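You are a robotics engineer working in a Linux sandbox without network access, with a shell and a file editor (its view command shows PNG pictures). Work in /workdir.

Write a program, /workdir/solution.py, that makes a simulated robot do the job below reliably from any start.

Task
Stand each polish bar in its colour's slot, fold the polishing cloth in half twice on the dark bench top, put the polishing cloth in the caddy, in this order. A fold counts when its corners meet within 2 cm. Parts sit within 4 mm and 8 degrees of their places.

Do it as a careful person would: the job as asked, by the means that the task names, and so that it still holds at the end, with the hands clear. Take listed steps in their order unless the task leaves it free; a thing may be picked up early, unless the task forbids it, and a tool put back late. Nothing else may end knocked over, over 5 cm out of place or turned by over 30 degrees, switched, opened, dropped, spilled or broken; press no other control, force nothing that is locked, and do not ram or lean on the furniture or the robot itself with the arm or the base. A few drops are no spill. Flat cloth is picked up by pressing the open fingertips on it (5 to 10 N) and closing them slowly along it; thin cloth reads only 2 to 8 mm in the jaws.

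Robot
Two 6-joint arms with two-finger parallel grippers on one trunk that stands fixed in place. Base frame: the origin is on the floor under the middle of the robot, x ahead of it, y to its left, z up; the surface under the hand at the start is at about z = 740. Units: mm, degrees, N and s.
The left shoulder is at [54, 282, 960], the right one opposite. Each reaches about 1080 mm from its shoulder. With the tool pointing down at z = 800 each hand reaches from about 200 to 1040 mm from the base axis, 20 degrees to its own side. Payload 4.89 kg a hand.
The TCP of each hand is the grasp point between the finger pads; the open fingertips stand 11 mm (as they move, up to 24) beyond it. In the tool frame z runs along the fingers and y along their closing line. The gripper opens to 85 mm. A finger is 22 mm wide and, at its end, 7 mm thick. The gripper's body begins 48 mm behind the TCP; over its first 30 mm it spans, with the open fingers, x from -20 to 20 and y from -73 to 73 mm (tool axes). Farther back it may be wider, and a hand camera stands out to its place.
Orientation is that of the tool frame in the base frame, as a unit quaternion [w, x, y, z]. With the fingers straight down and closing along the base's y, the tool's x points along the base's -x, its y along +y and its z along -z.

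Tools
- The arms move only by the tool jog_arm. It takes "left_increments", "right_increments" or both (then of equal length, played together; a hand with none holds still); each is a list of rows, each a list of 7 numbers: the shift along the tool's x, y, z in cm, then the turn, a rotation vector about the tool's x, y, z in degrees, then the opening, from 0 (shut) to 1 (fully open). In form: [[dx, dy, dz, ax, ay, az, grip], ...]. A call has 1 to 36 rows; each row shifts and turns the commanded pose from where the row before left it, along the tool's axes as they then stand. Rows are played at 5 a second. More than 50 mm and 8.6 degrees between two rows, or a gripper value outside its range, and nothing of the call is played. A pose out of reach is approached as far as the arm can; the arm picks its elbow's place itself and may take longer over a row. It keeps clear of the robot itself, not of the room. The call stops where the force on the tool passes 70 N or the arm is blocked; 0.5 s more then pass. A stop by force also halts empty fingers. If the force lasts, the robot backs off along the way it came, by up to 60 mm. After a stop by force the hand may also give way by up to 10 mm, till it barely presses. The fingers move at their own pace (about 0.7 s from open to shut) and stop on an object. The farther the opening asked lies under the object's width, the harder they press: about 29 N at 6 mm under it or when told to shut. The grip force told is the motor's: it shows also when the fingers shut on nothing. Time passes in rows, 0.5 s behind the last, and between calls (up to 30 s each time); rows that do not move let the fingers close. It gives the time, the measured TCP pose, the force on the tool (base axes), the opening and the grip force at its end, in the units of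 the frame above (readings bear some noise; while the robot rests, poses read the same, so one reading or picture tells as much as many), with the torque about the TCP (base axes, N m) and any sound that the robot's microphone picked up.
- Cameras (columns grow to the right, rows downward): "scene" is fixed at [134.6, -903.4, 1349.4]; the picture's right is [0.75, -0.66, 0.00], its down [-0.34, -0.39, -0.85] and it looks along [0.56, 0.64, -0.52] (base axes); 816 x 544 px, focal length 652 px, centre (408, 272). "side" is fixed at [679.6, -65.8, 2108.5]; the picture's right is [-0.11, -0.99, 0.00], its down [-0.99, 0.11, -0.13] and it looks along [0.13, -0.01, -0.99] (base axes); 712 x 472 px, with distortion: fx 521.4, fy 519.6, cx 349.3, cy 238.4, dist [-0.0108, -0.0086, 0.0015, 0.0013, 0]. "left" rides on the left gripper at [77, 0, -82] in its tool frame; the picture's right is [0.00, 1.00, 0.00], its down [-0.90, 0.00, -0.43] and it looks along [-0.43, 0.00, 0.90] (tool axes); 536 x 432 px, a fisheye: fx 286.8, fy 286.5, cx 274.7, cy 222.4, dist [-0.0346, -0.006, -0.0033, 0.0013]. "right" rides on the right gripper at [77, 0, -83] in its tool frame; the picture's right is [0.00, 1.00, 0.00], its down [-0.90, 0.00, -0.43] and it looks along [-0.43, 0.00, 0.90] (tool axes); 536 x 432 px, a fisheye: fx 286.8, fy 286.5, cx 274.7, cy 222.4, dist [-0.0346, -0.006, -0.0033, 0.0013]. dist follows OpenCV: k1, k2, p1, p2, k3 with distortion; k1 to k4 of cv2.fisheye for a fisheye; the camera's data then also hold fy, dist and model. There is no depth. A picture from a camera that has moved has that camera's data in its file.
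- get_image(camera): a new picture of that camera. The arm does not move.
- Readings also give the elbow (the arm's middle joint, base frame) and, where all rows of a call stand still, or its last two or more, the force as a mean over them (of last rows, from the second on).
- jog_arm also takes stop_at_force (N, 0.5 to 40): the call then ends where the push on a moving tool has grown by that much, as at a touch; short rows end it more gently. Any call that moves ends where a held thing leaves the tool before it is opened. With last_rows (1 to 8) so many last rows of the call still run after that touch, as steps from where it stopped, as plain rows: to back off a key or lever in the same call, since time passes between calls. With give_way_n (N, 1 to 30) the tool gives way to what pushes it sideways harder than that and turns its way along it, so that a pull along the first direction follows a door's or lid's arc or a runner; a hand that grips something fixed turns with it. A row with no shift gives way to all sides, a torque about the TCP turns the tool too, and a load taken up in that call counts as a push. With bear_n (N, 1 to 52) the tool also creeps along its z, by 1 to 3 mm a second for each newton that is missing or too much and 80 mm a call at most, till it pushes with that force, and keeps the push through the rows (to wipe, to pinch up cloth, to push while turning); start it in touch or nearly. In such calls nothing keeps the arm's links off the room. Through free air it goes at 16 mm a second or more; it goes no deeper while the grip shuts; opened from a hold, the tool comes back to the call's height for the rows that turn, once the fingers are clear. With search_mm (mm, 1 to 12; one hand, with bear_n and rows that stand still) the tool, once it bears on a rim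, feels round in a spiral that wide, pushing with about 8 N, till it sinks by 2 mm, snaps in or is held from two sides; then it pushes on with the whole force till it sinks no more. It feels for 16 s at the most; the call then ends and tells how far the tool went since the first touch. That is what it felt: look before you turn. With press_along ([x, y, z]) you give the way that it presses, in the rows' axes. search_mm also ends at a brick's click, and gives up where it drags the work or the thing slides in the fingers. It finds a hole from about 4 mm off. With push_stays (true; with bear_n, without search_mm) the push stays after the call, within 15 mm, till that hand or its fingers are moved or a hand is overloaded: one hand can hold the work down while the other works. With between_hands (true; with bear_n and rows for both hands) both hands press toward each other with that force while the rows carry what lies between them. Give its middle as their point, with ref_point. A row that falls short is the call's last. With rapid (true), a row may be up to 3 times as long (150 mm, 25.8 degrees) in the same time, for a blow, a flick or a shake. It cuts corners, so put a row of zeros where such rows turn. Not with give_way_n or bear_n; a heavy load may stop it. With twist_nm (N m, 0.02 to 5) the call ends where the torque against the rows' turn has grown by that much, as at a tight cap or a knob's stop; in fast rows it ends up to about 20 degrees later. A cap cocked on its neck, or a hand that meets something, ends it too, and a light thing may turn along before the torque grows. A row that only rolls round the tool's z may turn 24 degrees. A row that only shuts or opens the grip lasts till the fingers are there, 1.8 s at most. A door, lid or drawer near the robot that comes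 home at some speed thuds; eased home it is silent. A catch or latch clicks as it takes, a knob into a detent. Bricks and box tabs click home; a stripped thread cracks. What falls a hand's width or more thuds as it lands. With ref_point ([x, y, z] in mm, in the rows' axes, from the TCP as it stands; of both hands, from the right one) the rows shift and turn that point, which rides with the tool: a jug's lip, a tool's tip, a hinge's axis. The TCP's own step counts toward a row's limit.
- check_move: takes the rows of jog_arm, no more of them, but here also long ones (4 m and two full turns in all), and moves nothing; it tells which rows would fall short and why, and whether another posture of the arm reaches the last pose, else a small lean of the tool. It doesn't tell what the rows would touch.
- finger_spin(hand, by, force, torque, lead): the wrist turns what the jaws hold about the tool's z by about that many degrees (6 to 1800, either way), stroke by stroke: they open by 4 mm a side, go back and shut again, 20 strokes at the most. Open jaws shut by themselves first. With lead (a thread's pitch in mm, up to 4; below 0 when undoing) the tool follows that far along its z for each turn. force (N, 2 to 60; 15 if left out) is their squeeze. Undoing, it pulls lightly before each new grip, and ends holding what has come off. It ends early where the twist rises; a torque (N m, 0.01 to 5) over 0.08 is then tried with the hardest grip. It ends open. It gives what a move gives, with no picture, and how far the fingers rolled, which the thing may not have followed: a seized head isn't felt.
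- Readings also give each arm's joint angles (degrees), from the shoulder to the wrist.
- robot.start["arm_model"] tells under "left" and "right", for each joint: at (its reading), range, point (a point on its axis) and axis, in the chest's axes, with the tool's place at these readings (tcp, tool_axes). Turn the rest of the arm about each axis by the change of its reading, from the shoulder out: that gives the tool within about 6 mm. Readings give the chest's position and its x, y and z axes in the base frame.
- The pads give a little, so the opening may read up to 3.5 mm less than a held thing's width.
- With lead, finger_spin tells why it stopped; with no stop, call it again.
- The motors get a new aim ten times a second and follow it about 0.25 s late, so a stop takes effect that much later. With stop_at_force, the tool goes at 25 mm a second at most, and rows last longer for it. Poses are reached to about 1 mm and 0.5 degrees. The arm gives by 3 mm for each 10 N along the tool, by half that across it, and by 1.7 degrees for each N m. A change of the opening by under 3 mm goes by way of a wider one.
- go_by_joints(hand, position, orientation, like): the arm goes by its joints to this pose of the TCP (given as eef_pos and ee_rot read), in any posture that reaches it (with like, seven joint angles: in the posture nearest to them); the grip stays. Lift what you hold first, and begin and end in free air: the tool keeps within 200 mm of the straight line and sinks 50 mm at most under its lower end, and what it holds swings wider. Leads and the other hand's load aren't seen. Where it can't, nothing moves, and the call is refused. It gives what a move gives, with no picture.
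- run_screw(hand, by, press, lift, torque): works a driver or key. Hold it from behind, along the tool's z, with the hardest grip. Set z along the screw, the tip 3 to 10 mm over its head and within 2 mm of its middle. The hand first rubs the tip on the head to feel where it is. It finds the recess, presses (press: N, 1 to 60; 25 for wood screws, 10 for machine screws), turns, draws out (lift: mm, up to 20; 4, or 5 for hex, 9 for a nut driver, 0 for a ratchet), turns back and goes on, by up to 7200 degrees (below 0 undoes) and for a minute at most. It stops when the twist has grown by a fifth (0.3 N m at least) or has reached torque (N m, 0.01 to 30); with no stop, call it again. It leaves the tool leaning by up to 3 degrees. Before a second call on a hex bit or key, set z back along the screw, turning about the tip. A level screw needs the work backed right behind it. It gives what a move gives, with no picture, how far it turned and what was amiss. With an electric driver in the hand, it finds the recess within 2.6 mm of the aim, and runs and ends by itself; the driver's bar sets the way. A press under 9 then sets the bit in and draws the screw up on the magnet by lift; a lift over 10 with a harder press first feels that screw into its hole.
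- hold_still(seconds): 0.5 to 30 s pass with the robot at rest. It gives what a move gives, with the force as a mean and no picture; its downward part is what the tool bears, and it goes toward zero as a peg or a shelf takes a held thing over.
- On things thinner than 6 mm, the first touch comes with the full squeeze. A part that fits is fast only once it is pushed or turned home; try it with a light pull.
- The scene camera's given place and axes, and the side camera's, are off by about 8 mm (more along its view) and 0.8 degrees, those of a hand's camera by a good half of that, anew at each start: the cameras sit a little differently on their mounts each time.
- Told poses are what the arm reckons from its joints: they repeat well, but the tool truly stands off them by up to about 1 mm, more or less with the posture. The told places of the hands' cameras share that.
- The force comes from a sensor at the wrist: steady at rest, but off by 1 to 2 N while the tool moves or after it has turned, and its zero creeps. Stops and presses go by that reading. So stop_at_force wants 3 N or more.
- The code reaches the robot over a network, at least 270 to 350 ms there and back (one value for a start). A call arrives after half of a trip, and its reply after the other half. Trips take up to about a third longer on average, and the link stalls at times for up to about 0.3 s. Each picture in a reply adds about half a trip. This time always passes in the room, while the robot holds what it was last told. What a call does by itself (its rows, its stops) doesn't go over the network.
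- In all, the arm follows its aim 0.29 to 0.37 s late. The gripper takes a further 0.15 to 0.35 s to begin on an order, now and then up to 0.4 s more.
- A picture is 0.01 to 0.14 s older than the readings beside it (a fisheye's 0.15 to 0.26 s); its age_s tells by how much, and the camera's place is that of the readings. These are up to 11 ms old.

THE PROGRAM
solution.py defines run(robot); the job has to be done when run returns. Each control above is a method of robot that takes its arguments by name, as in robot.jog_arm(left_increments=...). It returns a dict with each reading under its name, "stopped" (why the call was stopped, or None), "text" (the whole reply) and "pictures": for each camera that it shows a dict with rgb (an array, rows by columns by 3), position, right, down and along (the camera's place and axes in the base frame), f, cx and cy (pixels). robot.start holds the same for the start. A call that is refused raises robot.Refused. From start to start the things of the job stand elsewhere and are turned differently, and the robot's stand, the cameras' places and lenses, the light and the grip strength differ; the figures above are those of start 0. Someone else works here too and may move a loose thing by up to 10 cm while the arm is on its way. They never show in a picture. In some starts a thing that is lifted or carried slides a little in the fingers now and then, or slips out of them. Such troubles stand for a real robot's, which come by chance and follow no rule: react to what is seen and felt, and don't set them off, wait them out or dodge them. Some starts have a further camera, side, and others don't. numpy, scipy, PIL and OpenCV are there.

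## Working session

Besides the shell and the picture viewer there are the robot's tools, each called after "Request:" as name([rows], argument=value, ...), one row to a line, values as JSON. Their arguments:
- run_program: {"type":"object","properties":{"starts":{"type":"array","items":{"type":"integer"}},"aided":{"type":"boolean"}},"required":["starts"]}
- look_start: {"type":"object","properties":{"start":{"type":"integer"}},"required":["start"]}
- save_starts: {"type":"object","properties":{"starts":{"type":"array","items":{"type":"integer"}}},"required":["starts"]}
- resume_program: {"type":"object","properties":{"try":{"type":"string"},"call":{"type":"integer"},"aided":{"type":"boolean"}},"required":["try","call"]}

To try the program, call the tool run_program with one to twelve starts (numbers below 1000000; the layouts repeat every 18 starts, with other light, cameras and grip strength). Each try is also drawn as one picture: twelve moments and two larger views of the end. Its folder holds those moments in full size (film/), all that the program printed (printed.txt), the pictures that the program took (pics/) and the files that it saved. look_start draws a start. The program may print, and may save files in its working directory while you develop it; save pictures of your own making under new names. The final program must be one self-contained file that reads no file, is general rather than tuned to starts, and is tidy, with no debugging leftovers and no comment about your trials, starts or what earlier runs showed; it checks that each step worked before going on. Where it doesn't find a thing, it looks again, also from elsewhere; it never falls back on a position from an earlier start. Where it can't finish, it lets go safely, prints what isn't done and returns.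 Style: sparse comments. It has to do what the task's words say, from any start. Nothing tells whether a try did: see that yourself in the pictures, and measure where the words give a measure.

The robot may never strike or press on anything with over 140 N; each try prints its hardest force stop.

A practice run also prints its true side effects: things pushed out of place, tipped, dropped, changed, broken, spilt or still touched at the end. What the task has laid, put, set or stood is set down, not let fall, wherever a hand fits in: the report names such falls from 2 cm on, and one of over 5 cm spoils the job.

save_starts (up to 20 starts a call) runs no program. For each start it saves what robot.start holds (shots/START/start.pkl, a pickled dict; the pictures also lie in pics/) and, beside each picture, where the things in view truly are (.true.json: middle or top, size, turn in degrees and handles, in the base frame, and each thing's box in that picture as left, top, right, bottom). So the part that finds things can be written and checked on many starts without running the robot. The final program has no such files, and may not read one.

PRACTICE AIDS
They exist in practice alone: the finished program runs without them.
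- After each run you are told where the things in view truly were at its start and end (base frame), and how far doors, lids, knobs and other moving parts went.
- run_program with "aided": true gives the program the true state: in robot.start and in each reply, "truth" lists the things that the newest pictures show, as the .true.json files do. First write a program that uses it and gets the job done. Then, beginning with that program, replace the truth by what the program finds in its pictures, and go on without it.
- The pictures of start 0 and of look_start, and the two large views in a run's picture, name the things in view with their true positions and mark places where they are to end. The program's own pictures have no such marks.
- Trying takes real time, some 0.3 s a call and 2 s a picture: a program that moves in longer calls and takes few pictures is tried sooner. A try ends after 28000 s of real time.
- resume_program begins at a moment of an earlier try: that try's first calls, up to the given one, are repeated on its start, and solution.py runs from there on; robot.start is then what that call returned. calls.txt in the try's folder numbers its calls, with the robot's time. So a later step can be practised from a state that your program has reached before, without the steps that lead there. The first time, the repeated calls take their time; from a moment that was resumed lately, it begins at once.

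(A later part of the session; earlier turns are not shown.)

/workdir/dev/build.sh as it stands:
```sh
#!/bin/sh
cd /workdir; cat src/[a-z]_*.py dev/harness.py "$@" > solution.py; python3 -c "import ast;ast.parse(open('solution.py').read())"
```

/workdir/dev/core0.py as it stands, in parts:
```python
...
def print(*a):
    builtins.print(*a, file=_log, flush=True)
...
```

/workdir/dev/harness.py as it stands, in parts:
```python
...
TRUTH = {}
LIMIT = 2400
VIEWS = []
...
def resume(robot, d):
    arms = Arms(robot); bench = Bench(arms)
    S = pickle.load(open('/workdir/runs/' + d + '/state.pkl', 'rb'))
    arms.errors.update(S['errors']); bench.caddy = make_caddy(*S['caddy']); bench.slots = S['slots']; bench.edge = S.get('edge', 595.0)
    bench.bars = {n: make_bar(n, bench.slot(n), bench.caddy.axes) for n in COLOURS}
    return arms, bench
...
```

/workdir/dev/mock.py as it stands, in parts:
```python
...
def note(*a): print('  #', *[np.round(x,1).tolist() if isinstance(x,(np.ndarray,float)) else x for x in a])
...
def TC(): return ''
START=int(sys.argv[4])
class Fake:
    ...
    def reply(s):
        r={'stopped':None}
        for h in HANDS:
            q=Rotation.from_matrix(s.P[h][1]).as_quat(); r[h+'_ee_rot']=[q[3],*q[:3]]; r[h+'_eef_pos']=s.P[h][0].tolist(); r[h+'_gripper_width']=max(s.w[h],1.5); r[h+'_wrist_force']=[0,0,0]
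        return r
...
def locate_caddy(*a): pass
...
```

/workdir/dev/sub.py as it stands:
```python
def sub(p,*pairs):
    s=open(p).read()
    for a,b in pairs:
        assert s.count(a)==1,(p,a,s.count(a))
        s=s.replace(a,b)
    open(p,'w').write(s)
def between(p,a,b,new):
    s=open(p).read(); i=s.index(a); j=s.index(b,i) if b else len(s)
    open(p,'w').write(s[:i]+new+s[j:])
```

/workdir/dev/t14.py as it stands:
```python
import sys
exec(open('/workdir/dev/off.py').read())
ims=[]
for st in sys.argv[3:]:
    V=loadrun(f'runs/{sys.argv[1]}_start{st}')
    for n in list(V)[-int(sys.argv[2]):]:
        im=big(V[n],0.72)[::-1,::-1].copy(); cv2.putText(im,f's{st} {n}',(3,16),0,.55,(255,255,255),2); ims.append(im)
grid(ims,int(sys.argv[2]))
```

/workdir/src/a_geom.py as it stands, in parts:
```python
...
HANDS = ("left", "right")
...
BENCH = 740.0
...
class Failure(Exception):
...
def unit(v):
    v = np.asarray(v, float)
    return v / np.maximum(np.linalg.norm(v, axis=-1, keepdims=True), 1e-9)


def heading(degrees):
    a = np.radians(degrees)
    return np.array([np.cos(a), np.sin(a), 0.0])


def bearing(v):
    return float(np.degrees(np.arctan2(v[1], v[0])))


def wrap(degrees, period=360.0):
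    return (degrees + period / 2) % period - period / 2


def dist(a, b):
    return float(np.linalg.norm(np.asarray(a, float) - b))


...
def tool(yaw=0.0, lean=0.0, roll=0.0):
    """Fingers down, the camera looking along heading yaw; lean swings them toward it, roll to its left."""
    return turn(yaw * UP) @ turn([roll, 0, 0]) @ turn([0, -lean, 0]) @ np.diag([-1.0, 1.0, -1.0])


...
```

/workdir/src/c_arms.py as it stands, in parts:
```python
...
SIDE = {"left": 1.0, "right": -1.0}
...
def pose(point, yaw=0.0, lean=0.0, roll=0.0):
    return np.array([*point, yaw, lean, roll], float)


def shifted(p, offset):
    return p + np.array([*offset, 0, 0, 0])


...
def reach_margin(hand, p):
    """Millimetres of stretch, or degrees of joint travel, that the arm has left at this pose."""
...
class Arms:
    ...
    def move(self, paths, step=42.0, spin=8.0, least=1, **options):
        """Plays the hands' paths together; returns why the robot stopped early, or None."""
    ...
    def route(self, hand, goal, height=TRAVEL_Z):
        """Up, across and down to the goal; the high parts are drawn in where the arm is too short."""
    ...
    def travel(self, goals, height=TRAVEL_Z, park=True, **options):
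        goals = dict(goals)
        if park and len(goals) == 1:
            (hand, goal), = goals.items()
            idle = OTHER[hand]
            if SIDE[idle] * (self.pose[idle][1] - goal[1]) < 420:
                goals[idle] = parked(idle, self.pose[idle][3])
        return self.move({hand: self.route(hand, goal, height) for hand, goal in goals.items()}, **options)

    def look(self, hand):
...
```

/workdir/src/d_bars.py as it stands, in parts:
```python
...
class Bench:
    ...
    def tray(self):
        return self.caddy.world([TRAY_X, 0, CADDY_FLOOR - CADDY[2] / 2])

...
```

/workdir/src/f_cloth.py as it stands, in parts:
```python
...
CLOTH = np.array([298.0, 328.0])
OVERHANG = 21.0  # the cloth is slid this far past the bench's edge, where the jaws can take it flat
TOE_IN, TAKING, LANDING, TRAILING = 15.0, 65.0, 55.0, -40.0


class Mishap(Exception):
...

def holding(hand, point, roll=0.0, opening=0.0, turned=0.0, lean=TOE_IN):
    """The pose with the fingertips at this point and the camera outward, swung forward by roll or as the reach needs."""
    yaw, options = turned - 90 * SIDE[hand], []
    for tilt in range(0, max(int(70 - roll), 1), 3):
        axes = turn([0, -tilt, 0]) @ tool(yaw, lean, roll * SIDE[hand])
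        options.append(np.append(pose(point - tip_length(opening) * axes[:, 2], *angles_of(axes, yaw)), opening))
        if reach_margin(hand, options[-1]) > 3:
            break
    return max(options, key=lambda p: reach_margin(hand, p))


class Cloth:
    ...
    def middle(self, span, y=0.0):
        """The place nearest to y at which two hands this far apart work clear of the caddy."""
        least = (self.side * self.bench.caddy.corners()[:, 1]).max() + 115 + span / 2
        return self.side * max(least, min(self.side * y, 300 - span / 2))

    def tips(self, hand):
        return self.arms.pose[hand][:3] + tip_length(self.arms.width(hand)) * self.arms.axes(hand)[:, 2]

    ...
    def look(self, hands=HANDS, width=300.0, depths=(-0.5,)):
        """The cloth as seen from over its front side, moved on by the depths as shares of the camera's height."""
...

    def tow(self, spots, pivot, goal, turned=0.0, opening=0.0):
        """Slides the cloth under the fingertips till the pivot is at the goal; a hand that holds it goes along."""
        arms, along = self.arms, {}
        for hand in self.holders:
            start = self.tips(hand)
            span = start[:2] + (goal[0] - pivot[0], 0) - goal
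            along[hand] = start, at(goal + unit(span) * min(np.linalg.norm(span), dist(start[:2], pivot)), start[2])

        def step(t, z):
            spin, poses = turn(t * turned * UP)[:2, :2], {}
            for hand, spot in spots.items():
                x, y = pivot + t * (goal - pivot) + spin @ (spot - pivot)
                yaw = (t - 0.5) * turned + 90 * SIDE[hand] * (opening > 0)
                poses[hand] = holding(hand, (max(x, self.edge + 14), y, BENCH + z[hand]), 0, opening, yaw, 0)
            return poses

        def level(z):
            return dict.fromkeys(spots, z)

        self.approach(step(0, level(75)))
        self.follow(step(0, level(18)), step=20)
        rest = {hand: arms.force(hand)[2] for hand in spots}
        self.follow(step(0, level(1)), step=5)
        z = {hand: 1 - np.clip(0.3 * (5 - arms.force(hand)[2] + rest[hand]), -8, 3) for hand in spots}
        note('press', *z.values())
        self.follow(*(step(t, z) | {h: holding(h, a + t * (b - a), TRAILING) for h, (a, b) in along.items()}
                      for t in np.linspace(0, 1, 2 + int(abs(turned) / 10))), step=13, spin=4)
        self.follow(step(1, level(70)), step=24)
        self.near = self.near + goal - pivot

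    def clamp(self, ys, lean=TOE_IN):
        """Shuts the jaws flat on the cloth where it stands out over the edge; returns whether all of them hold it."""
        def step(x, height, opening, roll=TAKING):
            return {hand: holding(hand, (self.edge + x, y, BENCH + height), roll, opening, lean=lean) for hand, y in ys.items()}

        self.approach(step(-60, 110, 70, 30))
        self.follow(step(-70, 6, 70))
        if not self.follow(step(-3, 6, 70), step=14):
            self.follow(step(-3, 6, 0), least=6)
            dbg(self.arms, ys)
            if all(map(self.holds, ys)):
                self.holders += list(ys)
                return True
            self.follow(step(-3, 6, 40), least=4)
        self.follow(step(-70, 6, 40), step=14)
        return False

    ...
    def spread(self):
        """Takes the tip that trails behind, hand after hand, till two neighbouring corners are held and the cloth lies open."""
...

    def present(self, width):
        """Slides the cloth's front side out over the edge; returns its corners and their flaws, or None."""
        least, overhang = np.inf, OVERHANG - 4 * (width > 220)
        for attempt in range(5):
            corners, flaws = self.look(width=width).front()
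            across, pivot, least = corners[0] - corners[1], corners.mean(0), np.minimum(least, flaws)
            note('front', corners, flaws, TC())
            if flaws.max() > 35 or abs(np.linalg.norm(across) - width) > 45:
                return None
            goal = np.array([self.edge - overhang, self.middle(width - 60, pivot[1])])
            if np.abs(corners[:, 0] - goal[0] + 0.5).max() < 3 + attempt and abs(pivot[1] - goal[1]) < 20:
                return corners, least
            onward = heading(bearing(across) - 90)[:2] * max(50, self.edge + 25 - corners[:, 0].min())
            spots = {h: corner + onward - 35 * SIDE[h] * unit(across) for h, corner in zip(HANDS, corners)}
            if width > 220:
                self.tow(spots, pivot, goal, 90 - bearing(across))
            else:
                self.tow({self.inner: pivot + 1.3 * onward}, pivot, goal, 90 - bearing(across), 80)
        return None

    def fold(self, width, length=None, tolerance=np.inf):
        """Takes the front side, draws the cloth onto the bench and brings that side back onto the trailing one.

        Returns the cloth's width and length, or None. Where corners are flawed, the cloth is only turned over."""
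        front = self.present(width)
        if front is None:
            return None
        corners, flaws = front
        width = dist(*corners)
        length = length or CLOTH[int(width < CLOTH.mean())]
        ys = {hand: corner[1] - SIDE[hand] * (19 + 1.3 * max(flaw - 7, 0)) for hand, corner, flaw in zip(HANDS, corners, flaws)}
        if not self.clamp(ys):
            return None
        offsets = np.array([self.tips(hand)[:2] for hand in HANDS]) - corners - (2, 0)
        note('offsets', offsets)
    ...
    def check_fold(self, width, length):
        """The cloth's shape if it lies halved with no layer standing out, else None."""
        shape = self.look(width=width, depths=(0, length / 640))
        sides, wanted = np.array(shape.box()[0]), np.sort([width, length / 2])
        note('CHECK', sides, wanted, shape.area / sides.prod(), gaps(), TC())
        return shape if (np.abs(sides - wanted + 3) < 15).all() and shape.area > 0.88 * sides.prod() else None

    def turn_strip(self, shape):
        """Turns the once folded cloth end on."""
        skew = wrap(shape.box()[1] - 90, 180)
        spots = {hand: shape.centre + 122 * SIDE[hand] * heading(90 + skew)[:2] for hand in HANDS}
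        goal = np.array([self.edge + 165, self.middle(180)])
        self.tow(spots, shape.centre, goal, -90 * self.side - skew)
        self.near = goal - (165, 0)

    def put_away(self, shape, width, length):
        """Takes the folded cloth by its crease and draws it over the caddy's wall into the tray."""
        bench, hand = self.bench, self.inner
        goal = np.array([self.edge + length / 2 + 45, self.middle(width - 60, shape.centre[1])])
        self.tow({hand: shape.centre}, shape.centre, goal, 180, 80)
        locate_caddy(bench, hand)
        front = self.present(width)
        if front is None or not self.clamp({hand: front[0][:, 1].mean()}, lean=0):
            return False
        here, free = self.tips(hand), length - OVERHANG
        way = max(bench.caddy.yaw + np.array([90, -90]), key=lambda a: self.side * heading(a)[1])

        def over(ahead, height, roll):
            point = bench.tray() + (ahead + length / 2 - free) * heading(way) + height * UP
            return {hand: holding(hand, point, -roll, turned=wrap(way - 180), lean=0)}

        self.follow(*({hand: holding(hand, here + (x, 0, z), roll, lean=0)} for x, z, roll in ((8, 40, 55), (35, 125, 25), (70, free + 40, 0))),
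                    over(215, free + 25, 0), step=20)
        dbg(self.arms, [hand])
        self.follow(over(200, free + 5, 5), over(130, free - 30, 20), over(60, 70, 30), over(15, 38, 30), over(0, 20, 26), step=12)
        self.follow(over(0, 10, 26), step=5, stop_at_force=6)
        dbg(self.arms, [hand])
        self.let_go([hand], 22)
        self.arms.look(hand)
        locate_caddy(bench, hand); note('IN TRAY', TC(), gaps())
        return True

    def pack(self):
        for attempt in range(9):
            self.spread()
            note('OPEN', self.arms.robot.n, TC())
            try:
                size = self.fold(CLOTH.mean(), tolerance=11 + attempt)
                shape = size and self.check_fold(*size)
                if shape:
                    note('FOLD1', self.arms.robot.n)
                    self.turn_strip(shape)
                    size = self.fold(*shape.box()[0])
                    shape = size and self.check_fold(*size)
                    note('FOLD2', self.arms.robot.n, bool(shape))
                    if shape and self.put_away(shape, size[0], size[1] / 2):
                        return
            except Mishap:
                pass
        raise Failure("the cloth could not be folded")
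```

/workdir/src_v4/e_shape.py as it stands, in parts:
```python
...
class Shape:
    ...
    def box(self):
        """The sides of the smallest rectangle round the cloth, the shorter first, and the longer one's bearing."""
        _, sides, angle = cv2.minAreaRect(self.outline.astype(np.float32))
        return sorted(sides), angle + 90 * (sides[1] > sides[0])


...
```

View /workdir/dev/t.png

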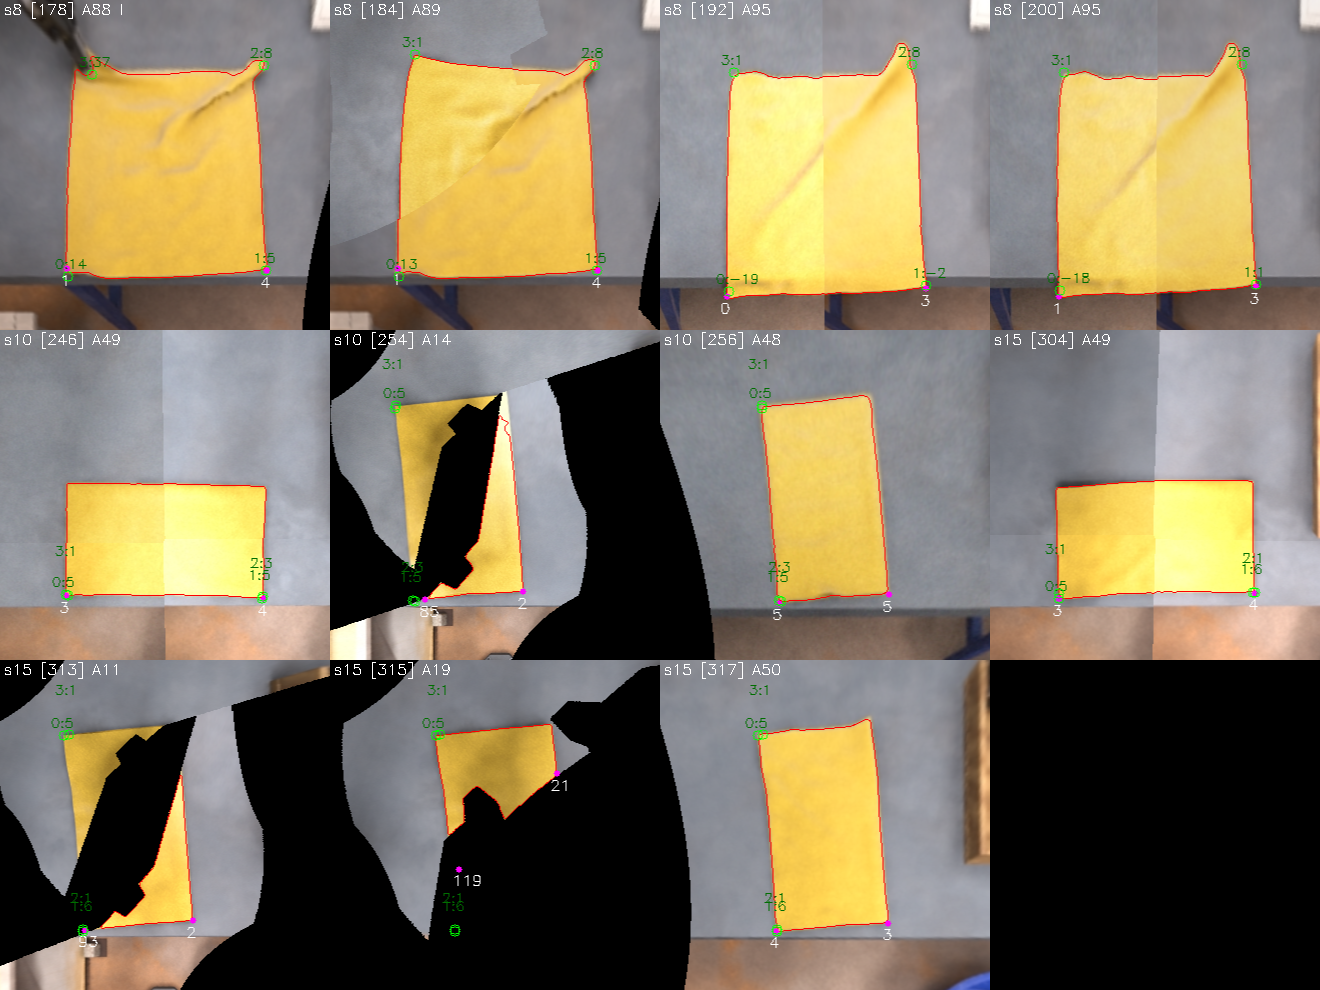

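```bash
cd /workdir; grep -B14 "OPEN 181" runs/021_start8/log.txt | cut -c1-180; grep "^18[0-3] " runs/021_start8/calls.txt; echo; grep -h "stopped" runs/021_*/log.txt runs/019_*/log.txt runs/018_*/log.txt | sed 's/.*stopped in row [0-9]* //; s/.*stopped after row [0-9]* //; s/[0-9.]\+/N/g' | sort | uniq -c | sort -rn | cut -c1-140| head -20; grep "blocked" runs/021_*/log.txt | cut -c1-200 | head -20
```

```text
[171] t=354/754 r n=1 p=[635.2,-15.9,1132.6] F=[-0.1,0.1,0.4] w=1.5 gf=41.0  
[172] t=360/779 l n=26 p=[828.7,271.3,871.4] F=[-0.5,0.0,0.9] w=1.5 gf=41.0  
[172] t=360/779 r n=26 p=[826.7,9.1,873.3] F=[-0.1,0.2,0.4] w=1.5 gf=40.7  
[173] t=362/790 l n=7 p=[895.7,273.7,772.2] F=[-0.5,0.2,0.6] w=1.5 gf=41.0  
[173] t=362/790 r n=7 p=[890.3,9.0,773.7] F=[-0.5,0.6,1.9] w=1.5 gf=40.9  
[174] t=365/797 r n=4 p=[890.2,8.9,773.6] F=[-0.5,0.2,0.7] w=29.6 gf=0.1  
[175] t=367/804 r n=4 p=[888.1,9.1,804.3] F=[-0.3,-0.5,0.3] w=29.6 gf=0.0  
[176] t=369/809 r n=4 p=[886.9,9.1,872.9] F=[-0.1,-0.3,0.3] w=29.6 gf=0.1  
[177] t=373/822 r n=16 p=[413.3,156.0,1097.2] F=[-0.9,-0.6,-0.2] w=85.1 gf=0.1  
[178] look right [([[595,303,754],[604,6,745],[911,10,748],[897,267,777]],0.89,777.0)]
   # shape 178 87.87 0.89 rss 244
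[179] t=376/835 l n=4 p=[896.5,274.5,774.1] F=[-0.1,0.3,0.2] w=30.0 gf=0.0  
[180] t=378/842 l n=4 p=[910.3,273.3,800.7] F=[0.0,0.8,-1.0] w=30.0 gf=0.1  
[181] t=380/843 l n=4 p=[913.2,273.6,858.9] F=[-0.1,0.1,-0.5] w=30.0 gf=0.1  
   # OPEN 181 [[594.0, 303.0, 753.0], [604.0, 6.0, 745.0], [911.0, 10.0, 748.0], [928.0, 279.0, 741.0]]
180 377.9 s jog_arm
181 379.7 s jog_arm
182 381.9 s jog_arm
183 382.3 s get_image

     83 (right hand): the force on the tool changed by as muc
     41 (left hand): the force on the tool changed by as much
     35 (right hand): the force on the tool changed by as mu
     30 (left hand): the force on the tool changed by as muc
     26 (right hand): the held thing left the tool; the comma
     11 (right hand): the held thing left the tool; the comm
      4 (left hand): the held thing left the tool; the comman
      4 (left hand): the held thing left the tool; the comma
      4 (left hand): the arm was blocked (arm near the other 
      4 (left hand): the arm was blocked (arm near the other
runs/021_start10/log.txt:[252] t=511/1267 l n=15 p=[920.9,10.1,791.5] F=[0.5,1.1,1.9] w=0.0 gf=18.9  stopped in row 3 (left hand): the arm was blocked (arm near the other 
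runs/021_start10/log.txt:[252] t=511/1267 r n=15 p=[685.8,-6.8,790.8] F=[-1.4,0.4,1.8] w=0.0 gf=17.8  stopped in row 3 (left hand): the arm was blocked (arm near the other 
runs/021_start15/log.txt:[309] t=654/1523 l n=18 p=[923.2,14.9,767.5] F=[-0.3,-1.7,1.8] w=0.0 gf=29.8  stopped in row 17 (left hand): the arm was blocked (arm near the other
runs/021_start15/log.txt:[309] t=654/1523 r n=18 p=[686.5,-11.1,766.2] F=[1.0,-0.5,1.4] w=0.0 gf=29.7  stopped in row 17 (left hand): the arm was blocked (arm near the other
runs/021_start7/log.txt:[298] t=582/1255 l n=34 p=[920.5,14.1,766.7] F=[1.3,0.2,1.8] w=0.0 gf=19.8  stopped in row 33 (left hand): the arm was blocked (arm near the other
runs/021_start7/log.txt:[298] t=582/1255 r n=34 p=[685.3,-16.5,766.1] F=[0.1,0.6,-1.0] w=0.0 gf=18.6  stopped in row 33 (left hand): the arm was blocked (arm near the other
runs/021_start7/log.txt:[299] t=584/1259 l n=3 p=[920.1,14.0,770.3] F=[0.3,0.8,1.6] w=0.0 gf=19.7  stopped in row 2 (left hand): the arm was blocked (arm near the other 
runs/021_start7/log.txt:[299] t=584/1259 r n=3 p=[684.5,-15.9,769.1] F=[-1.1,-0.1,-1.5] w=0.0 gf=18.7  stopped in row 2 (left hand): the arm was blocked (arm near the other 
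```

```bash
cd /workdir; cp -r src src_v5; cat > /tmp/e.py <<'E'
import sys; sys.path.insert(0,'dev')
from sub import *
sub('src/c_arms.py',('''        return self.move({hand: self.route(hand, goal, height) for hand, goal in goals.items()}, **options)
''','''        for retry in (True, False):
            stop = self.move({hand: self.route(hand, goal, height) for hand, goal in goals.items()}, **options)
            short = any(dist(self.pose[hand][:3], goal[:3]) > 25 for hand, goal in goals.items())
            if not (retry and short and "blocked" in (stop or "blocked")):
                return stop
            note('UNTANGLE', self.reply['text'][:400])
            self.move({hand: [shifted(self.pose[hand], (0, 90 * SIDE[hand], 30))] for hand in goals})
'''))
sub('src/f_cloth.py',
('''    def tow(self, spots, pivot, goal, turned=0.0, opening=0.0):
        """Slides the cloth under the fingertips till the pivot is at the goal; a hand that holds it goes along."""
        arms, along = self.arms, {}
''','''    def tow(self, spots, pivot, goal, turned=None):
        """Slides the cloth under the fingertips till the pivot is at the goal; a hand that holds it goes along."""
        arms, along = self.arms, {}
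        opening, turned = 85.0 * (turned is not None and len(spots) == 1), turned or 0.0
'''),
('''                yaw = (t - 0.5) * turned + 90 * SIDE[hand] * (opening > 0)
''','''                yaw = np.clip(turned, -90, 90) - (1 - t) * turned + 90 * SIDE[hand] * (opening > 0)
'''))
between('src/f_cloth.py','    def present(self','    def fold(self','''    def present(self, width, length):
        """Slides the cloth's front side out over the edge; returns its corners and their flaws, or None."""
        least, out = np.inf, self.edge - OVERHANG + 4 * (width > 220)
        for attempt in range(7):
            corners, flaws = self.look(width=width).front()
            across, pivot, least = corners[0] - corners[1], corners.mean(0), np.minimum(least, flaws)
            note('front', corners, flaws, TC())
            if flaws.max() > 35 or abs(np.linalg.norm(across) - width) > 45:
                return None
            goal = np.array([out, self.middle(width - 60, pivot[1])])
            short, slack = corners[:, 0] - out + 0.5, 3 + min(attempt, 3)
            if np.abs(short).max() < slack and abs(pivot[1] - goal[1]) < 20:
                return corners, least
            if short.min() < -slack:  # cloth buckles when pushed, so it is drawn back by its far part
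                depth, goal[0] = min(length - 70, 220), out + 14
            else:
                depth, goal[0] = max(55, self.edge + 25 - corners[:, 0].min()), out + 6 * (short.max() > 20)
            onward = depth * heading(bearing(across) - 90)[:2]
            spots = {h: corner + onward - 35 * SIDE[h] * unit(across) for h, corner in zip(HANDS, corners)}
            self.tow(spots if width > 220 else {self.inner: pivot + onward}, pivot, goal, 90 - bearing(across))
        return None

''')
sub('src/f_cloth.py',("        front = self.present(width)\n        if front is None:\n","        front = self.present(width, length or CLOTH[0])\n        if front is None:\n"))
between('src/f_cloth.py','    def turn_strip(self','        here, free = self.tips(hand)','''    def turn_about(self, shape, degrees, length):
        """Turns the folded cloth about its middle, so that it ends just behind the edge."""
        goal = np.array([self.edge + length / 2 + 35, self.middle(110, shape.centre[1])])
        self.tow({self.inner: shape.centre}, shape.centre, goal, degrees)
        self.near = goal - (length / 2, 0)

    def fold_strip(self, shape):
        (width, length), angle = shape.box()
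        self.turn_about(shape, self.side * wrap(-self.side * angle - 45, 180) + 45 * self.side, length)
        return self.fold(width, length)

    def put_away(self, width, length):
        """Takes the folded cloth by its front side and draws it over the caddy's wall into the tray."""
        bench, hand = self.bench, self.inner
        locate_caddy(bench, hand)
        front = self.present(width, length)
        if front is None or not self.clamp({hand: front[0][:, 1].mean()}, lean=0):
            return False
''')
between('src/f_cloth.py','    def pack(self',None,'''    def while_folded(self, size, step):
        """Tries the step a few times, as long as the cloth is seen to lie folded."""
        for _ in range(3):
            shape = self.check_fold(*size)
            try:
                result = shape and step(shape)
            except Mishap:
                result = None
            if result or self.holders or shape is None:
                return result
        return None

    def finish(self, strip):
        note('FOLD1', self.arms.robot.n)
        square = self.while_folded(strip, self.fold_strip)
        note('FOLD2', self.arms.robot.n, square)
        shape = square and self.check_fold(*square)
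        if not shape:
            return False
        width, length = square
        self.turn_about(shape, 180, length / 2)
        return self.while_folded(square, lambda _: self.put_away(width, length / 2))

    def pack(self):
        for attempt in range(9):
            self.spread()
            note('OPEN', self.arms.robot.n, TC())
            try:
                strip = self.fold(CLOTH.mean(), tolerance=11 + attempt)
                if strip and self.finish(strip):
                    return
            except Mishap:
                pass
        raise Failure("the cloth could not be folded")
''')
sub('dev/harness.py',("LIMIT = 2400","LIMIT = 3300"))
E
python3 /tmp/e.py
cat > dev/m8.py <<'E'
def main(robot):
    arms, bench = resume(robot, f'021_start{START}')
    c = Cloth(bench); C = TC(); c.near = np.array([C[:, 0].min() if len(C) else 640, C[:, 1].mean()])
    if START == 8:
        c.near = np.array([600., 155.])
        c.finish(c.fold(CLOTH.mean(), tolerance=30))
    else:
        c.finish((dist(C[0], C[1]), 328.))
E
sh dev/build.sh dev/m8.py; python3 - <<'E'
import numpy as np
w=lambda d,p:(d+p/2)%p-p/2
for side in (1,-1):
  print([(a,side*w(-side*a-45,180)+45*side) for a in (0,5,-5,85,90,95,175,180)])
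E
sed -i 's/^r.script=.*/r.script=[kite(210,280),kite(-22,280),kite(70,m(300)-50),kite(-22,m(300)-50),rect(10,m(300),298,328),rect(10,m(300),298,328),rect(-26,m(300),298,328),rect(-16,m(300),298,328),rect(20,m(300),150,328),rect(20,m(300),146,328),rect(30,m(110),328,146),rect(-20,m(110),328,146),rect(20,m(110),160,146),rect(20,m(110),160,146),rect(35,m(110),160,146),rect(35,m(110),160,146),rect(-20,m(110),160,146),rect(-20,m(110),160,146),rect(-20,m(110),160,146)]/' dev/mock.py;  python3 dev/mock.py 645 -420 0 0 | sed -n '/FOLD1/,/offsets/p'; python3 dev/mock.py 645 -420 0 0 | grep '!!!\|TRAY'
```

```text
[(0, 0.0), (5, -5.0), (-5, 5.0), (85, 95.0), (90, 90.0), (95, 85.0), (175, 5.0), (180, 0.0)]
[(0, 0.0), (5, -5.0), (-5, 5.0), (85, -85.0), (90, -90.0), (95, -95.0), (175, 5.0), (180, 0.0)]
  # FOLD1 61
62 l 13 [664, 106, 979, -90, 5, 0] 85 margin 59 
62 r 13 [664, -106, 979, 90, 5, 0] 85 margin 59 
63 l 6 [813, 106, 979, -90, 5, 0] 85 margin 57 
63 r 6 [813, -106, 979, 90, 5, 0] 85 margin 57 
   SHAPE 10 48652.875 [[664.0, 165.3], [664.0, -164.4]] [1.8, 1.7]
  # CHECK [148.5, 331.3] [149.0, 330.4] 1.0  
64 l 14 [560, 480, 1000, -90, 0, 0] 85 margin 48 
64 r 14 [738, 0, 826, 0, 0, 0] 85 margin 57 
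65 r 3 [738, 0, 769, 0, 0, 0] 85 margin 65 
66 r 4 [738, 0, 752, 0, 0, 0] 85 margin 65 
  # press -0.5
67 r 31 [846, 0, 750, 90, 0, 0] 85 margin 18 
68 r 3 [846, 0, 821, 90, 0, 0] 85 margin 12 
69 l 14 [548, 91, 978, -90, 5, 20] 85 margin 48 
69 r 14 [548, -91, 978, 90, 5, -20] 85 margin 4 
   SHAPE 9 49620.375 [[674.4, 74.2], [675.1, -74.2]] [1.6, 1.6]
  # front [[674.4, 74.2], [675.1, -74.2]] [1.6, 1.6] 
70 l 17 [560, 480, 1000, -90, 0, 0] 85 margin 48 
70 r 17 [730, 0, 826, 0, 0, 0] 85 margin 56 
71 r 3 [730, 0, 769, 0, 0, 0] 85 margin 65 
72 r 4 [730, 0, 752, 0, 0, 0] 85 margin 65 
  # press -0.5
73 r 5 [685, 0, 750, 0, 0, 0] 85 margin 65 
74 r 3 [685, 0, 821, 0, 0, 0] 85 margin 65 
75 l 19 [497, 91, 978, -90, 5, 20] 85 margin 48 
75 r 19 [497, -91, 978, 90, 5, -20] 85 margin 56 
   SHAPE 8 49584.375 [[623.5, 74.0], [623.5, -74.5]] [2.0, 2.6]
  # front [[623.5, 74.0], [623.5, -74.5]] [2.0, 2.6] 
76 l 6 [578, 59, 863, -90, 15, 30] 70 margin 61 
76 r 6 [578, -59, 863, 90, 15, -30] 70 margin 61 
77 l 5 [561, 59, 752, -90, 15, 65] 70 margin 55 
77 r 5 [561, -59, 752, 90, 15, -65] 70 margin 55 
78 l 5 [628, 59, 752, -90, 15, 65] 70 margin 56 
78 r 5 [628, -59, 752, 90, 15, -65] 70 margin 56 
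79 l 6 [621, 61, 756, -90, 15, 65] 0 margin 59 
79 r 6 [621, -62, 756, 90, 15, -65] 0 margin 59 
  # offsets [[16.5, -19.0], [16.5, 19.0]]
32 l 4 [916, 165, 804, -90, 15, -7] 30 margin -1 !!!!!
33 l 4 [919, 165, 872, -90, 15, -7] 30 margin -13 !!!!!
34 l 15 [463, -14, 1098, -90, 5, 20] 85 margin -5 !!!!!
36 r 4 [916, -165, 804, 90, 15, 7] 30 margin -1 !!!!!
37 r 4 [919, -165, 872, 90, 15, 7] 30 margin -13 !!!!!
38 r 13 [522, -98, 978, 90, 5, -20] 85 margin -5 !!!!!
  # IN TRAY  
```

Request:
resume_program(try="021_start10", call=246, aided=true)

```text
start 10: the program ran to its end; ended at 705 s after 102 calls; force stops 0; side effects: none; picture: runs/022_start10/film.png
truly, at the start (base frame, mm): black polish bar middle [709.0, -257.0, 777.0], turned -121.0 degrees; brown polish bar middle [748.0, 45.0, 777.0], turned 138.0 degrees; white polish bar middle [838.0, -158.0, 777.0], turned 82.0 degrees; green polish bar middle [850.0, 181.0, 777.0], turned 6.0 degrees; blue polish bar middle [769.0, -42.0, 777.0], turned -13.0 degrees; red polish bar middle [732.0, 143.0, 777.0], turned 20.0 degrees; polishing cloth middle [933.0, 305.0, 758.0], its own corners [[863.0, 377.0, 742.0], [916.0, 321.0, 742.0], [892.0, 249.0, 741.0], [1014.0, 394.0, 741.0]], 25% lying open; dark bench top top [995.0, -40.0, 740.0], turned -90.0 degrees; caddy top [871.0, -370.0, 748.0], turned -90.0 degrees; caddy middle [894.0, -370.0, 758.0], turned -90.0 degrees
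truly, at the end (base frame, mm): black polish bar middle [1002.0, -283.0, 785.0], turned -91.0 degrees; brown polish bar middle [1002.0, -319.0, 785.0], turned 90.0 degrees; white polish bar middle [1002.0, -354.0, 785.0], turned 89.0 degrees; green polish bar middle [1001.0, -389.0, 785.0], turned -90.0 degrees; blue polish bar middle [1001.0, -423.0, 785.0], turned -90.0 degrees; red polish bar middle [1000.0, -457.0, 785.0], turned -91.0 degrees; polishing cloth middle [869.0, -377.0, 752.0], its own corners [[949.0, -310.0, 749.0], [942.0, -298.0, 758.0], [944.0, -297.0, 755.0], [948.0, -303.0, 750.0]], 26% lying open; dark bench top top [995.0, -40.0, 740.0], turned -90.0 degrees; caddy top [868.0, -370.0, 748.0], turned -90.0 degrees; caddy middle [891.0, -370.0, 758.0], turned -90.0 degrees; leaflet middle [1178.0, -321.0, 873.0], turned -96.0 degrees
```

```bash
cd /workdir; cat > dev/lg.sh <<'E'
#!/bin/sh
# lg.sh dir [from-pattern]
sed -n "/${2:-.}/,\$p" /workdir/runs/$1/log.txt | grep "#" | grep -v "press\|INTOOL\|# shape" | sed 's/, /,/g; s/\.0\b//g; s/^ *# //' | cut -c1-${W:-170}
E
sh dev/lg.sh 022_start10
```

```text
FOLD1 0
CHECK [169.5,298.9] [164,294.1] 0.97 01:294 02:296 03:6 12:4 13:290 23:292 [[663,148,745],[657,-146,745],[660,-148,743],[662,144,741]]
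front [[687.4,94.6],[677.6,-73.3]] [3.2,2.5] [[676,-73,744],[963,-98,745],[964,-97,743],[678,-74,741]]
front [[630.6,96],[627.8,-73.2]] [1.3,3] [[628,-73,742],[924,-83,745],[925,-82,743],[632,-73,737]]
front [[624.1,95.8],[625.5,-73.6]] [1.2,3.1] [[626,-73,742],[920,-81,745],[922,-80,743],[630,-74,736]]
offsets [[16.5,-18.2],[15.5,19.3]]
ends [[667.2,67.4],[682.1,-98]] [3.5,1.9] 169.37 166.06 [[827,-84,873],[682,-97,741],[682,-96,743],[826,-85,871]]
FOLD2 47 (169.37215153997903,298.8520202636719)
CHECK [149.5,171.5] [149.4,169.4] 0.96 01:6 02:6 03:3 12:3 13:4 23:5 [[669,-98,747],[670,-96,741],[668,-94,742],[670,-98,744]]
CHECK [148.9,171.9] [149.4,169.4] 0.96 01:7 02:8 03:3 12:2 13:4 23:5 [[825,72,747],[827,69,741],[828,67,742],[826,71,744]]
caddy wood[891.3,-370.8,758] yaw-0.3 q0.98 E[0.3,-0.8,0],-0.3,tilt0 wood[891,-370.6,758] yaw-0.4 q0.00 E[0,-0.6,0],-0.4,tilt0
front [[682.2,71.2],[684.5,-91.6]] [1.2,2.4] [[825,72,747],[827,69,741],[828,67,742],[826,71,744]]
front [[629.6,69.3],[626.7,-92.4]] [1.1,0.5] [[774,68,747],[776,66,741],[778,64,742],[775,68,744]]
front [[625.8,70.5],[622.7,-93.4]] [1.1,0.6] [[770,70,747],[773,67,741],[774,65,742],[771,69,744]]
caddy wood[890.4,-370.6,758] yaw-0.3 q0.98 E[-0.6,-0.6,0],-0.3,tilt0 wood[891.3,-370.8,758] yaw-0.3 q0.98 E[0.3,-0.8,0],-0.3,tilt0
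IN TRAY [[949,-310,749],[942,-298,758],[944,-297,755],[948,-303,750]] 01:17 02:15 03:7 12:4 13:11 23:9
```

```bash
cd /workdir; cat > /tmp/t.py <<'E'
exec(open('/workdir/dev/off.py').read())
for E in (595,645):
  for y in (-60,0,70,130):
    out=[]
    for x,z,r in ((-60,110,30),(-70,6,65),(-3,6,65),(5,46,55),(35,131,25),(70,190,0)):
        p=holding('right',np.array([E+x,y,BENCH+z]),-r,0,-180,0)
        out.append((round(reach_margin('right',p)),*p[3:6].round().astype(int).tolist()))
    print(E,y,out)
E
python3 /tmp/t.py
```

```text
595 -60 [(43, -90, 0, 30), (30, -90, 0, 65), (34, -90, 0, 65), (39, -90, 0, 55), (47, -90, 0, 25), (50, -90, 0, 0)]
595 0 [(37, -90, 0, 30), (25, -90, 0, 65), (29, -90, 0, 65), (35, -90, 0, 55), (42, -90, 0, 25), (46, -90, 0, 0)]
595 70 [(32, -90, 0, 30), (20, -90, 0, 65), (25, -90, 0, 65), (31, -90, 0, 55), (37, -90, 0, 25), (41, -90, 0, 0)]
595 130 [(28, -90, 0, 30), (17, -90, 0, 65), (21, -90, 0, 65), (27, -90, 0, 55), (33, -90, 0, 25), (37, -90, 0, 0)]
645 -60 [(45, -90, 0, 30), (33, -90, 0, 65), (37, -90, 0, 65), (42, -90, 0, 55), (49, -90, 0, 25), (52, -90, 0, 0)]
645 0 [(40, -90, 0, 30), (28, -90, 0, 65), (32, -90, 0, 65), (37, -90, 0, 55), (44, -90, 0, 25), (47, -90, 0, 0)]
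645 70 [(35, -90, 0, 30), (23, -90, 0, 65), (27, -90, 0, 65), (33, -90, 0, 55), (39, -90, 0, 25), (43, -90, 0, 0)]
645 130 [(31, -90, 0, 30), (20, -90, 0, 65), (24, -90, 0, 65), (30, -90, 0, 55), (36, -90, 0, 25), (19, -90, 0, 0)]
```

```bash
cd /workdir; cat > /tmp/e.py <<'E'
import sys; sys.path.insert(0,'dev')
from sub import *
between('src/f_cloth.py','def holding(','    for tilt in range','''def holding(hand, point, roll=0.0, opening=0.0, turned=0.0, lean=TOE_IN, camera=OUTWARD):
    """The pose with the fingertips at this point, swung forward by roll or as far as the reach needs."""
    side = camera * SIDE[hand]
    yaw, options = turned - 90 * side, []
''')
sub('src/f_cloth.py',
("tool(yaw, lean, roll * SIDE[hand])","tool(yaw, lean, roll * side)"),
("TOE_IN, TAKING, LANDING, TRAILING = 15.0, 65.0, 55.0, -40.0\n","TOE_IN, TAKING, LANDING, TRAILING = 15.0, 65.0, 55.0, -40.0\nOUTWARD, BEHIND, INWARD = 1, 0, -1  # where the hand's camera is\n"),
("        opening, turned = 85.0 * (turned is not None and len(spots) == 1), turned or 0.0\n","        opening, camera = (85, BEHIND) if turned is not None and len(spots) == 1 else (0, OUTWARD)\n        turned = turned or 0.0\n"),
(" + 90 * SIDE[hand] * (opening > 0)\n","\n"),
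("0, opening, yaw, 0)","0, opening, yaw, 0, camera)"),
("def clamp(self, ys, lean=TOE_IN):","def clamp(self, ys, **posture):"),
("roll, opening, lean=lean) for hand, y in ys","roll, opening, **posture) for hand, y in ys"),
("        bench, hand = self.bench, self.inner\n        locate_caddy","        bench, hand, posture = self.bench, self.inner, dict(lean=0, camera=INWARD)\n        locate_caddy"),
(".mean()}, lean=0):",".mean()}, **posture):"),
("holding(hand, point, -roll, turned=wrap(way - 180), lean=0)","holding(hand, point, roll, turned=wrap(way), **posture)"),
("here + (x, 0, z), roll, lean=0)","here + (x, 0, z), roll, **posture)"),
)
E
python3 /tmp/e.py; python3 dev/mock.py 645 -420 0 0 | tail -14; sh dev/build.sh dev/m8.py
```

```text
  # front [[623.5, 73.3], [623.5, -74.6]] [1.7, 2.4] 
104 l 32 [560, 480, 1000, -90, 0, 0] 85 margin 48 
104 r 32 [577, -1, 863, -90, 0, 30] 70 margin 40 
105 r 5 [561, -1, 753, -90, 0, 65] 70 margin 29 
106 r 5 [628, -1, 753, -90, 0, 65] 70 margin 30 
107 r 6 [620, -1, 756, -90, 0, 65] 0 margin 32 
108 r 28 [871, -267, 942, 0, 0, 0] 0 margin 34 
109 r 26 [871, -492, 790, 0, 0, 26] 0 margin 37 
110 r 3 [871, -492, 780, 0, 0, 26] 0 margin 41 
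111 r 4 [871, -492, 782, 0, 0, 26] 22 margin 41 
112 r 4 [871, -516, 801, 0, 0, 26] 22 margin 41 
113 r 4 [871, -523, 867, 0, 0, 26] 22 margin 41 
  # IN TRAY  
3.088371629
```

Request:
resume_program(try="021_start10", call=246, aided=true)

```text
start 10: the program ran to its end; ended at 709 s after 102 calls; force stops 0; side effects: none; picture: runs/023_start10/film.png
truly, at the start (base frame, mm): black polish bar middle [709.0, -257.0, 777.0], turned -121.0 degrees; brown polish bar middle [748.0, 45.0, 777.0], turned 138.0 degrees; white polish bar middle [838.0, -158.0, 777.0], turned 82.0 degrees; green polish bar middle [850.0, 181.0, 777.0], turned 6.0 degrees; blue polish bar middle [769.0, -42.0, 777.0], turned -13.0 degrees; red polish bar middle [732.0, 143.0, 777.0], turned 20.0 degrees; polishing cloth middle [933.0, 305.0, 758.0], its own corners [[863.0, 377.0, 742.0], [916.0, 321.0, 742.0], [892.0, 249.0, 741.0], [1014.0, 394.0, 741.0]], 25% lying open; dark bench top top [995.0, -40.0, 740.0], turned -90.0 degrees; caddy top [871.0, -370.0, 748.0], turned -90.0 degrees; caddy middle [894.0, -370.0, 758.0], turned -90.0 degrees
truly, at the end (base frame, mm): black polish bar middle [1002.0, -283.0, 785.0], turned -91.0 degrees; brown polish bar middle [1002.0, -319.0, 785.0], turned 90.0 degrees; white polish bar middle [1002.0, -354.0, 785.0], turned 89.0 degrees; green polish bar middle [1001.0, -389.0, 785.0], turned -90.0 degrees; blue polish bar middle [1001.0, -423.0, 785.0], turned -90.0 degrees; red polish bar middle [1000.0, -457.0, 785.0], turned -91.0 degrees; polishing cloth middle [869.0, -378.0, 752.0], its own corners [[793.0, -300.0, 757.0], [796.0, -305.0, 749.0], [798.0, -301.0, 749.0], [795.0, -299.0, 751.0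]], 26% lying open; dark bench top top [995.0, -40.0, 740.0], turned -90.0 degrees; caddy top [868.0, -370.0, 748.0], turned -90.0 degrees; caddy middle [891.0, -370.0, 758.0], turned -90.0 degrees; leaflet middle [1178.0, -321.0, 873.0], turned -96.0 degrees
```

Request:
resume_program(try="021_start8", call=181, aided=true)

```text
start 8: the program ran to its end; ended at 686 s after 148 calls; force stops 0; side effects: none; picture: runs/024_start8/film.png
truly, at the start (base frame, mm): black polish bar middle [815.0, -532.0, 777.0], turned 118.0 degrees; brown polish bar middle [903.0, -13.0, 777.0], turned -81.0 degrees; white polish bar middle [681.0, -385.0, 777.0], turned -18.0 degrees; green polish bar middle [707.0, 307.0, 777.0], turned 105.0 degrees; blue polish bar middle [661.0, -570.0, 777.0], turned 34.0 degrees; red polish bar middle [801.0, 410.0, 777.0], turned 70.0 degrees; polishing cloth middle [886.0, 261.0, 757.0], its own corners [[797.0, 323.0, 741.0], [864.0, 269.0, 746.0], [877.0, 194.0, 765.0], [935.0, 363.0, 741.0]], 26% lying open; dark bench top top [945.0, -90.0, 740.0], turned -90.0 degrees; caddy top [808.0, -212.0, 748.0], turned 90.0 degrees; caddy middle [785.0, -212.0, 758.0], turned 90.0 degrees
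truly, at the end (base frame, mm): black polish bar middle [674.0, -298.0, 785.0], turned 90.0 degrees; brown polish bar middle [675.0, -264.0, 785.0], turned -90.0 degrees; white polish bar middle [675.0, -229.0, 785.0], turned -90.0 degrees; green polish bar middle [675.0, -194.0, 785.0], turned 89.0 degrees; blue polish bar middle [675.0, -159.0, 785.0], turned 90.0 degrees; red polish bar middle [676.0, -123.0, 785.0], turned 90.0 degrees; polishing cloth middle [804.0, -221.0, 752.0], its own corners [[725.0, -149.0, 761.0], [724.0, -155.0, 749.0], [725.0, -147.0, 749.0], [725.0, -148.0, 756.0]], 25% lying open; dark bench top top [945.0, -90.0, 740.0], turned -90.0 degrees; caddy top [808.0, -212.0, 748.0], turned 90.0 degrees; caddy middle [785.0, -212.0, 758.0], turned 90.0 degrees; leaflet middle [1057.0, -273.0, 873.0], turned -91.0 degrees
```

```bash
cd /workdir; sh dev/lg.sh 023_start10 FOLD2 | grep -v caddy; echo; W=420 sh dev/lg.sh 024_start8 | grep -v "^caddy" | cut -c1-420 | awk '/UNTANGLE/{print;next}{print substr($0,1,160)}'; grep -A12 UNTANGLE runs/024_start8/log.txt | head -20 | cut -c1-200;  python3 dev/t14.py 024 4 8; cp dev/t.png /tmp/a.png; python3 dev/t14.py 023 4 10; python3 -c "
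import cv2,numpy as np
cv2.imwrite('/workdir/dev/t.png',np.vstack([cv2.imread('/tmp/a.png'),cv2.imread('/workdir/dev/t.png')]))"
```

```text
FOLD2 47 (169.9225901542963,298.95147705078125)
CHECK [149.9,173.7] [149.5,169.9] 0.96 01:7 02:8 03:4 12:5 13:4 23:8 [[676,-102,746],[679,-99,741],[676,-95,742],[679,-102,743]]
CHECK [150.4,173.4] [149.5,169.9] 0.95 01:6 02:8 03:4 12:5 13:4 23:8 [[823,78,746],[821,75,741],[824,71,742],[821,78,743]]
front [[680.3,66.4],[691.9,-97.4]] [1.5,3.3] [[823,78,746],[821,75,741],[824,71,742],[821,78,743]]
front [[629.9,67.6],[627,-94.9]] [1.2,0.5] [[774,68,746],[772,65,741],[775,61,742],[773,68,743]]
front [[627,68.5],[626.4,-95]] [1.5,1] [[771,69,746],[770,66,741],[773,62,742],[770,69,743]]
IN TRAY [[793,-300,757],[796,-305,749],[798,-301,749],[795,-299,751]] 01:10 02:9 03:6 12:4 13:6 23:4

UNTANGLE time: 382
front [[602.6,304],[602.8,5.8]] [3.5,4.8] [[594,303,753],[604,6,745],[911,10,748],[928,279,741]]
front [[578.8,304.3],[584.2,5.4]] [1.4,5.4] [[574,302,743],[587,6,745],[918,24,750],[912,287,741]]
front [[572.9,302.8],[576.5,5.2]] [0.3,3.1] [[572,301,739],[580,6,739],[913,20,748],[910,288,741]]
offsets [[17.4,-18.5],[13.1,18.8]]
ends [[613.2,300.4],[597.5,12]] [3.1,6.6] 297.65 288.92 [[792,294,889],[791,-2,881],[603,13,749],[611,298,743]]
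FOLD1 38
CHECK [169.7,300.3] [164,297.7] 0.97 01:293 02:296 03:8 12:3 13:286 23:288 [[613,306,747],[597,13,746],[595,11,745],[610,299,744]]
front [[649,258.2],[620.1,94.5]] [2.8,6.5] [[620,95,747],[834,9,746],[835,6,745],[625,93,744]]
front [[585.8,259.3],[575.8,92.9]] [2.7,6.9] [[578,94,748],[846,51,746],[847,47,745],[584,91,743]]
front [[578.7,259.3],[570.9,91.1]] [0.8,8.3] [[574,94,747],[845,57,746],[847,54,745],[580,91,740]]
front [[577.6,260.8],[571.4,93]] [2.7,7.6] [[573,95,748],[845,57,746],[847,54,745],[580,92,740]]
offsets [[12.2,-18.9],[18.7,18.2]]
ends [[607.7,141.4],[625.4,-22.5]] [4.2,3.1] 167.93 164.84 [[778,-3,877],[631,-23,741],[629,-23,745],[777,-5,872]]
FOLD2 93 (167.93391952560864,300.2783203125)
CHECK [150,170.3] [150.1,167.9] 0.96 01:12 02:10 03:6 12:5 13:7 23:8 [[615,-25,751],[621,-23,741],[616,-22,741],[619,-26,747]]
CHECK [152.3,169.9] [150.1,167.9] 0.95 01:11 02:10 03:5 12:5 13:7 23:8 [[771,160,751],[766,158,741],[771,157,741],[768,161,747]]
front [[630.5,150.8],[641.1,-15.3]] [2.3,3.3] [[771,160,751],[766,158,741],[771,157,741],[768,161,747]]
front [[578.3,153.3],[576.9,-12.1]] [2.5,0.6] [[721,154,751],[717,152,741],[722,150,741],[719,155,747]]
front [[573.3,153.2],[573.5,-12.9]] [2.4,1.1] [[718,155,751],[715,153,741],[720,151,742],[717,155,747]]
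IN TRAY [[725,-149,761],[724,-155,749],[725,-147,749],[725,-148,756]] 01:13 02:12 03:5 12:8 13:10 23:7
   # UNTANGLE time: 382.0
left_eef_pos: [876.6, 280.8, 925.0]
left_ee_rot: [0.012, 0.685, 0.708, -0.171]
left_wrist_force: [-0.3, 0.3, 0.1]
left_moment: [-0.05, -0.03, 0.0]
left_gripper_width: 36.1
left_gripper_force: 0.0
left_joint angles: [-3.8, 61.5, 0.0, 26.3, 73.9, 75.9, -93.7]
left_elbow: [432.9, 438.0, 1163.0]
left hand out of reach, approached as far as the arm can: row 3 (row 3: the arm would meet the 
[2] t=384/6 l n=3 p=[875.8,370.2,955.1] F=[0.3,-0.1,0.4] w=85.1 gf=0.0  
[2] t=384/6 r n=3 p=[418.5,56.9,1115.8] F=[-1.0,-0.3,-0.1] w=85.1 gf=0.0  
[3] t=388/10 l n=13 p=[469.0,252.3,979.3] F=[1.1,0.2,-0.1] w=85.1 gf=0.0  
```

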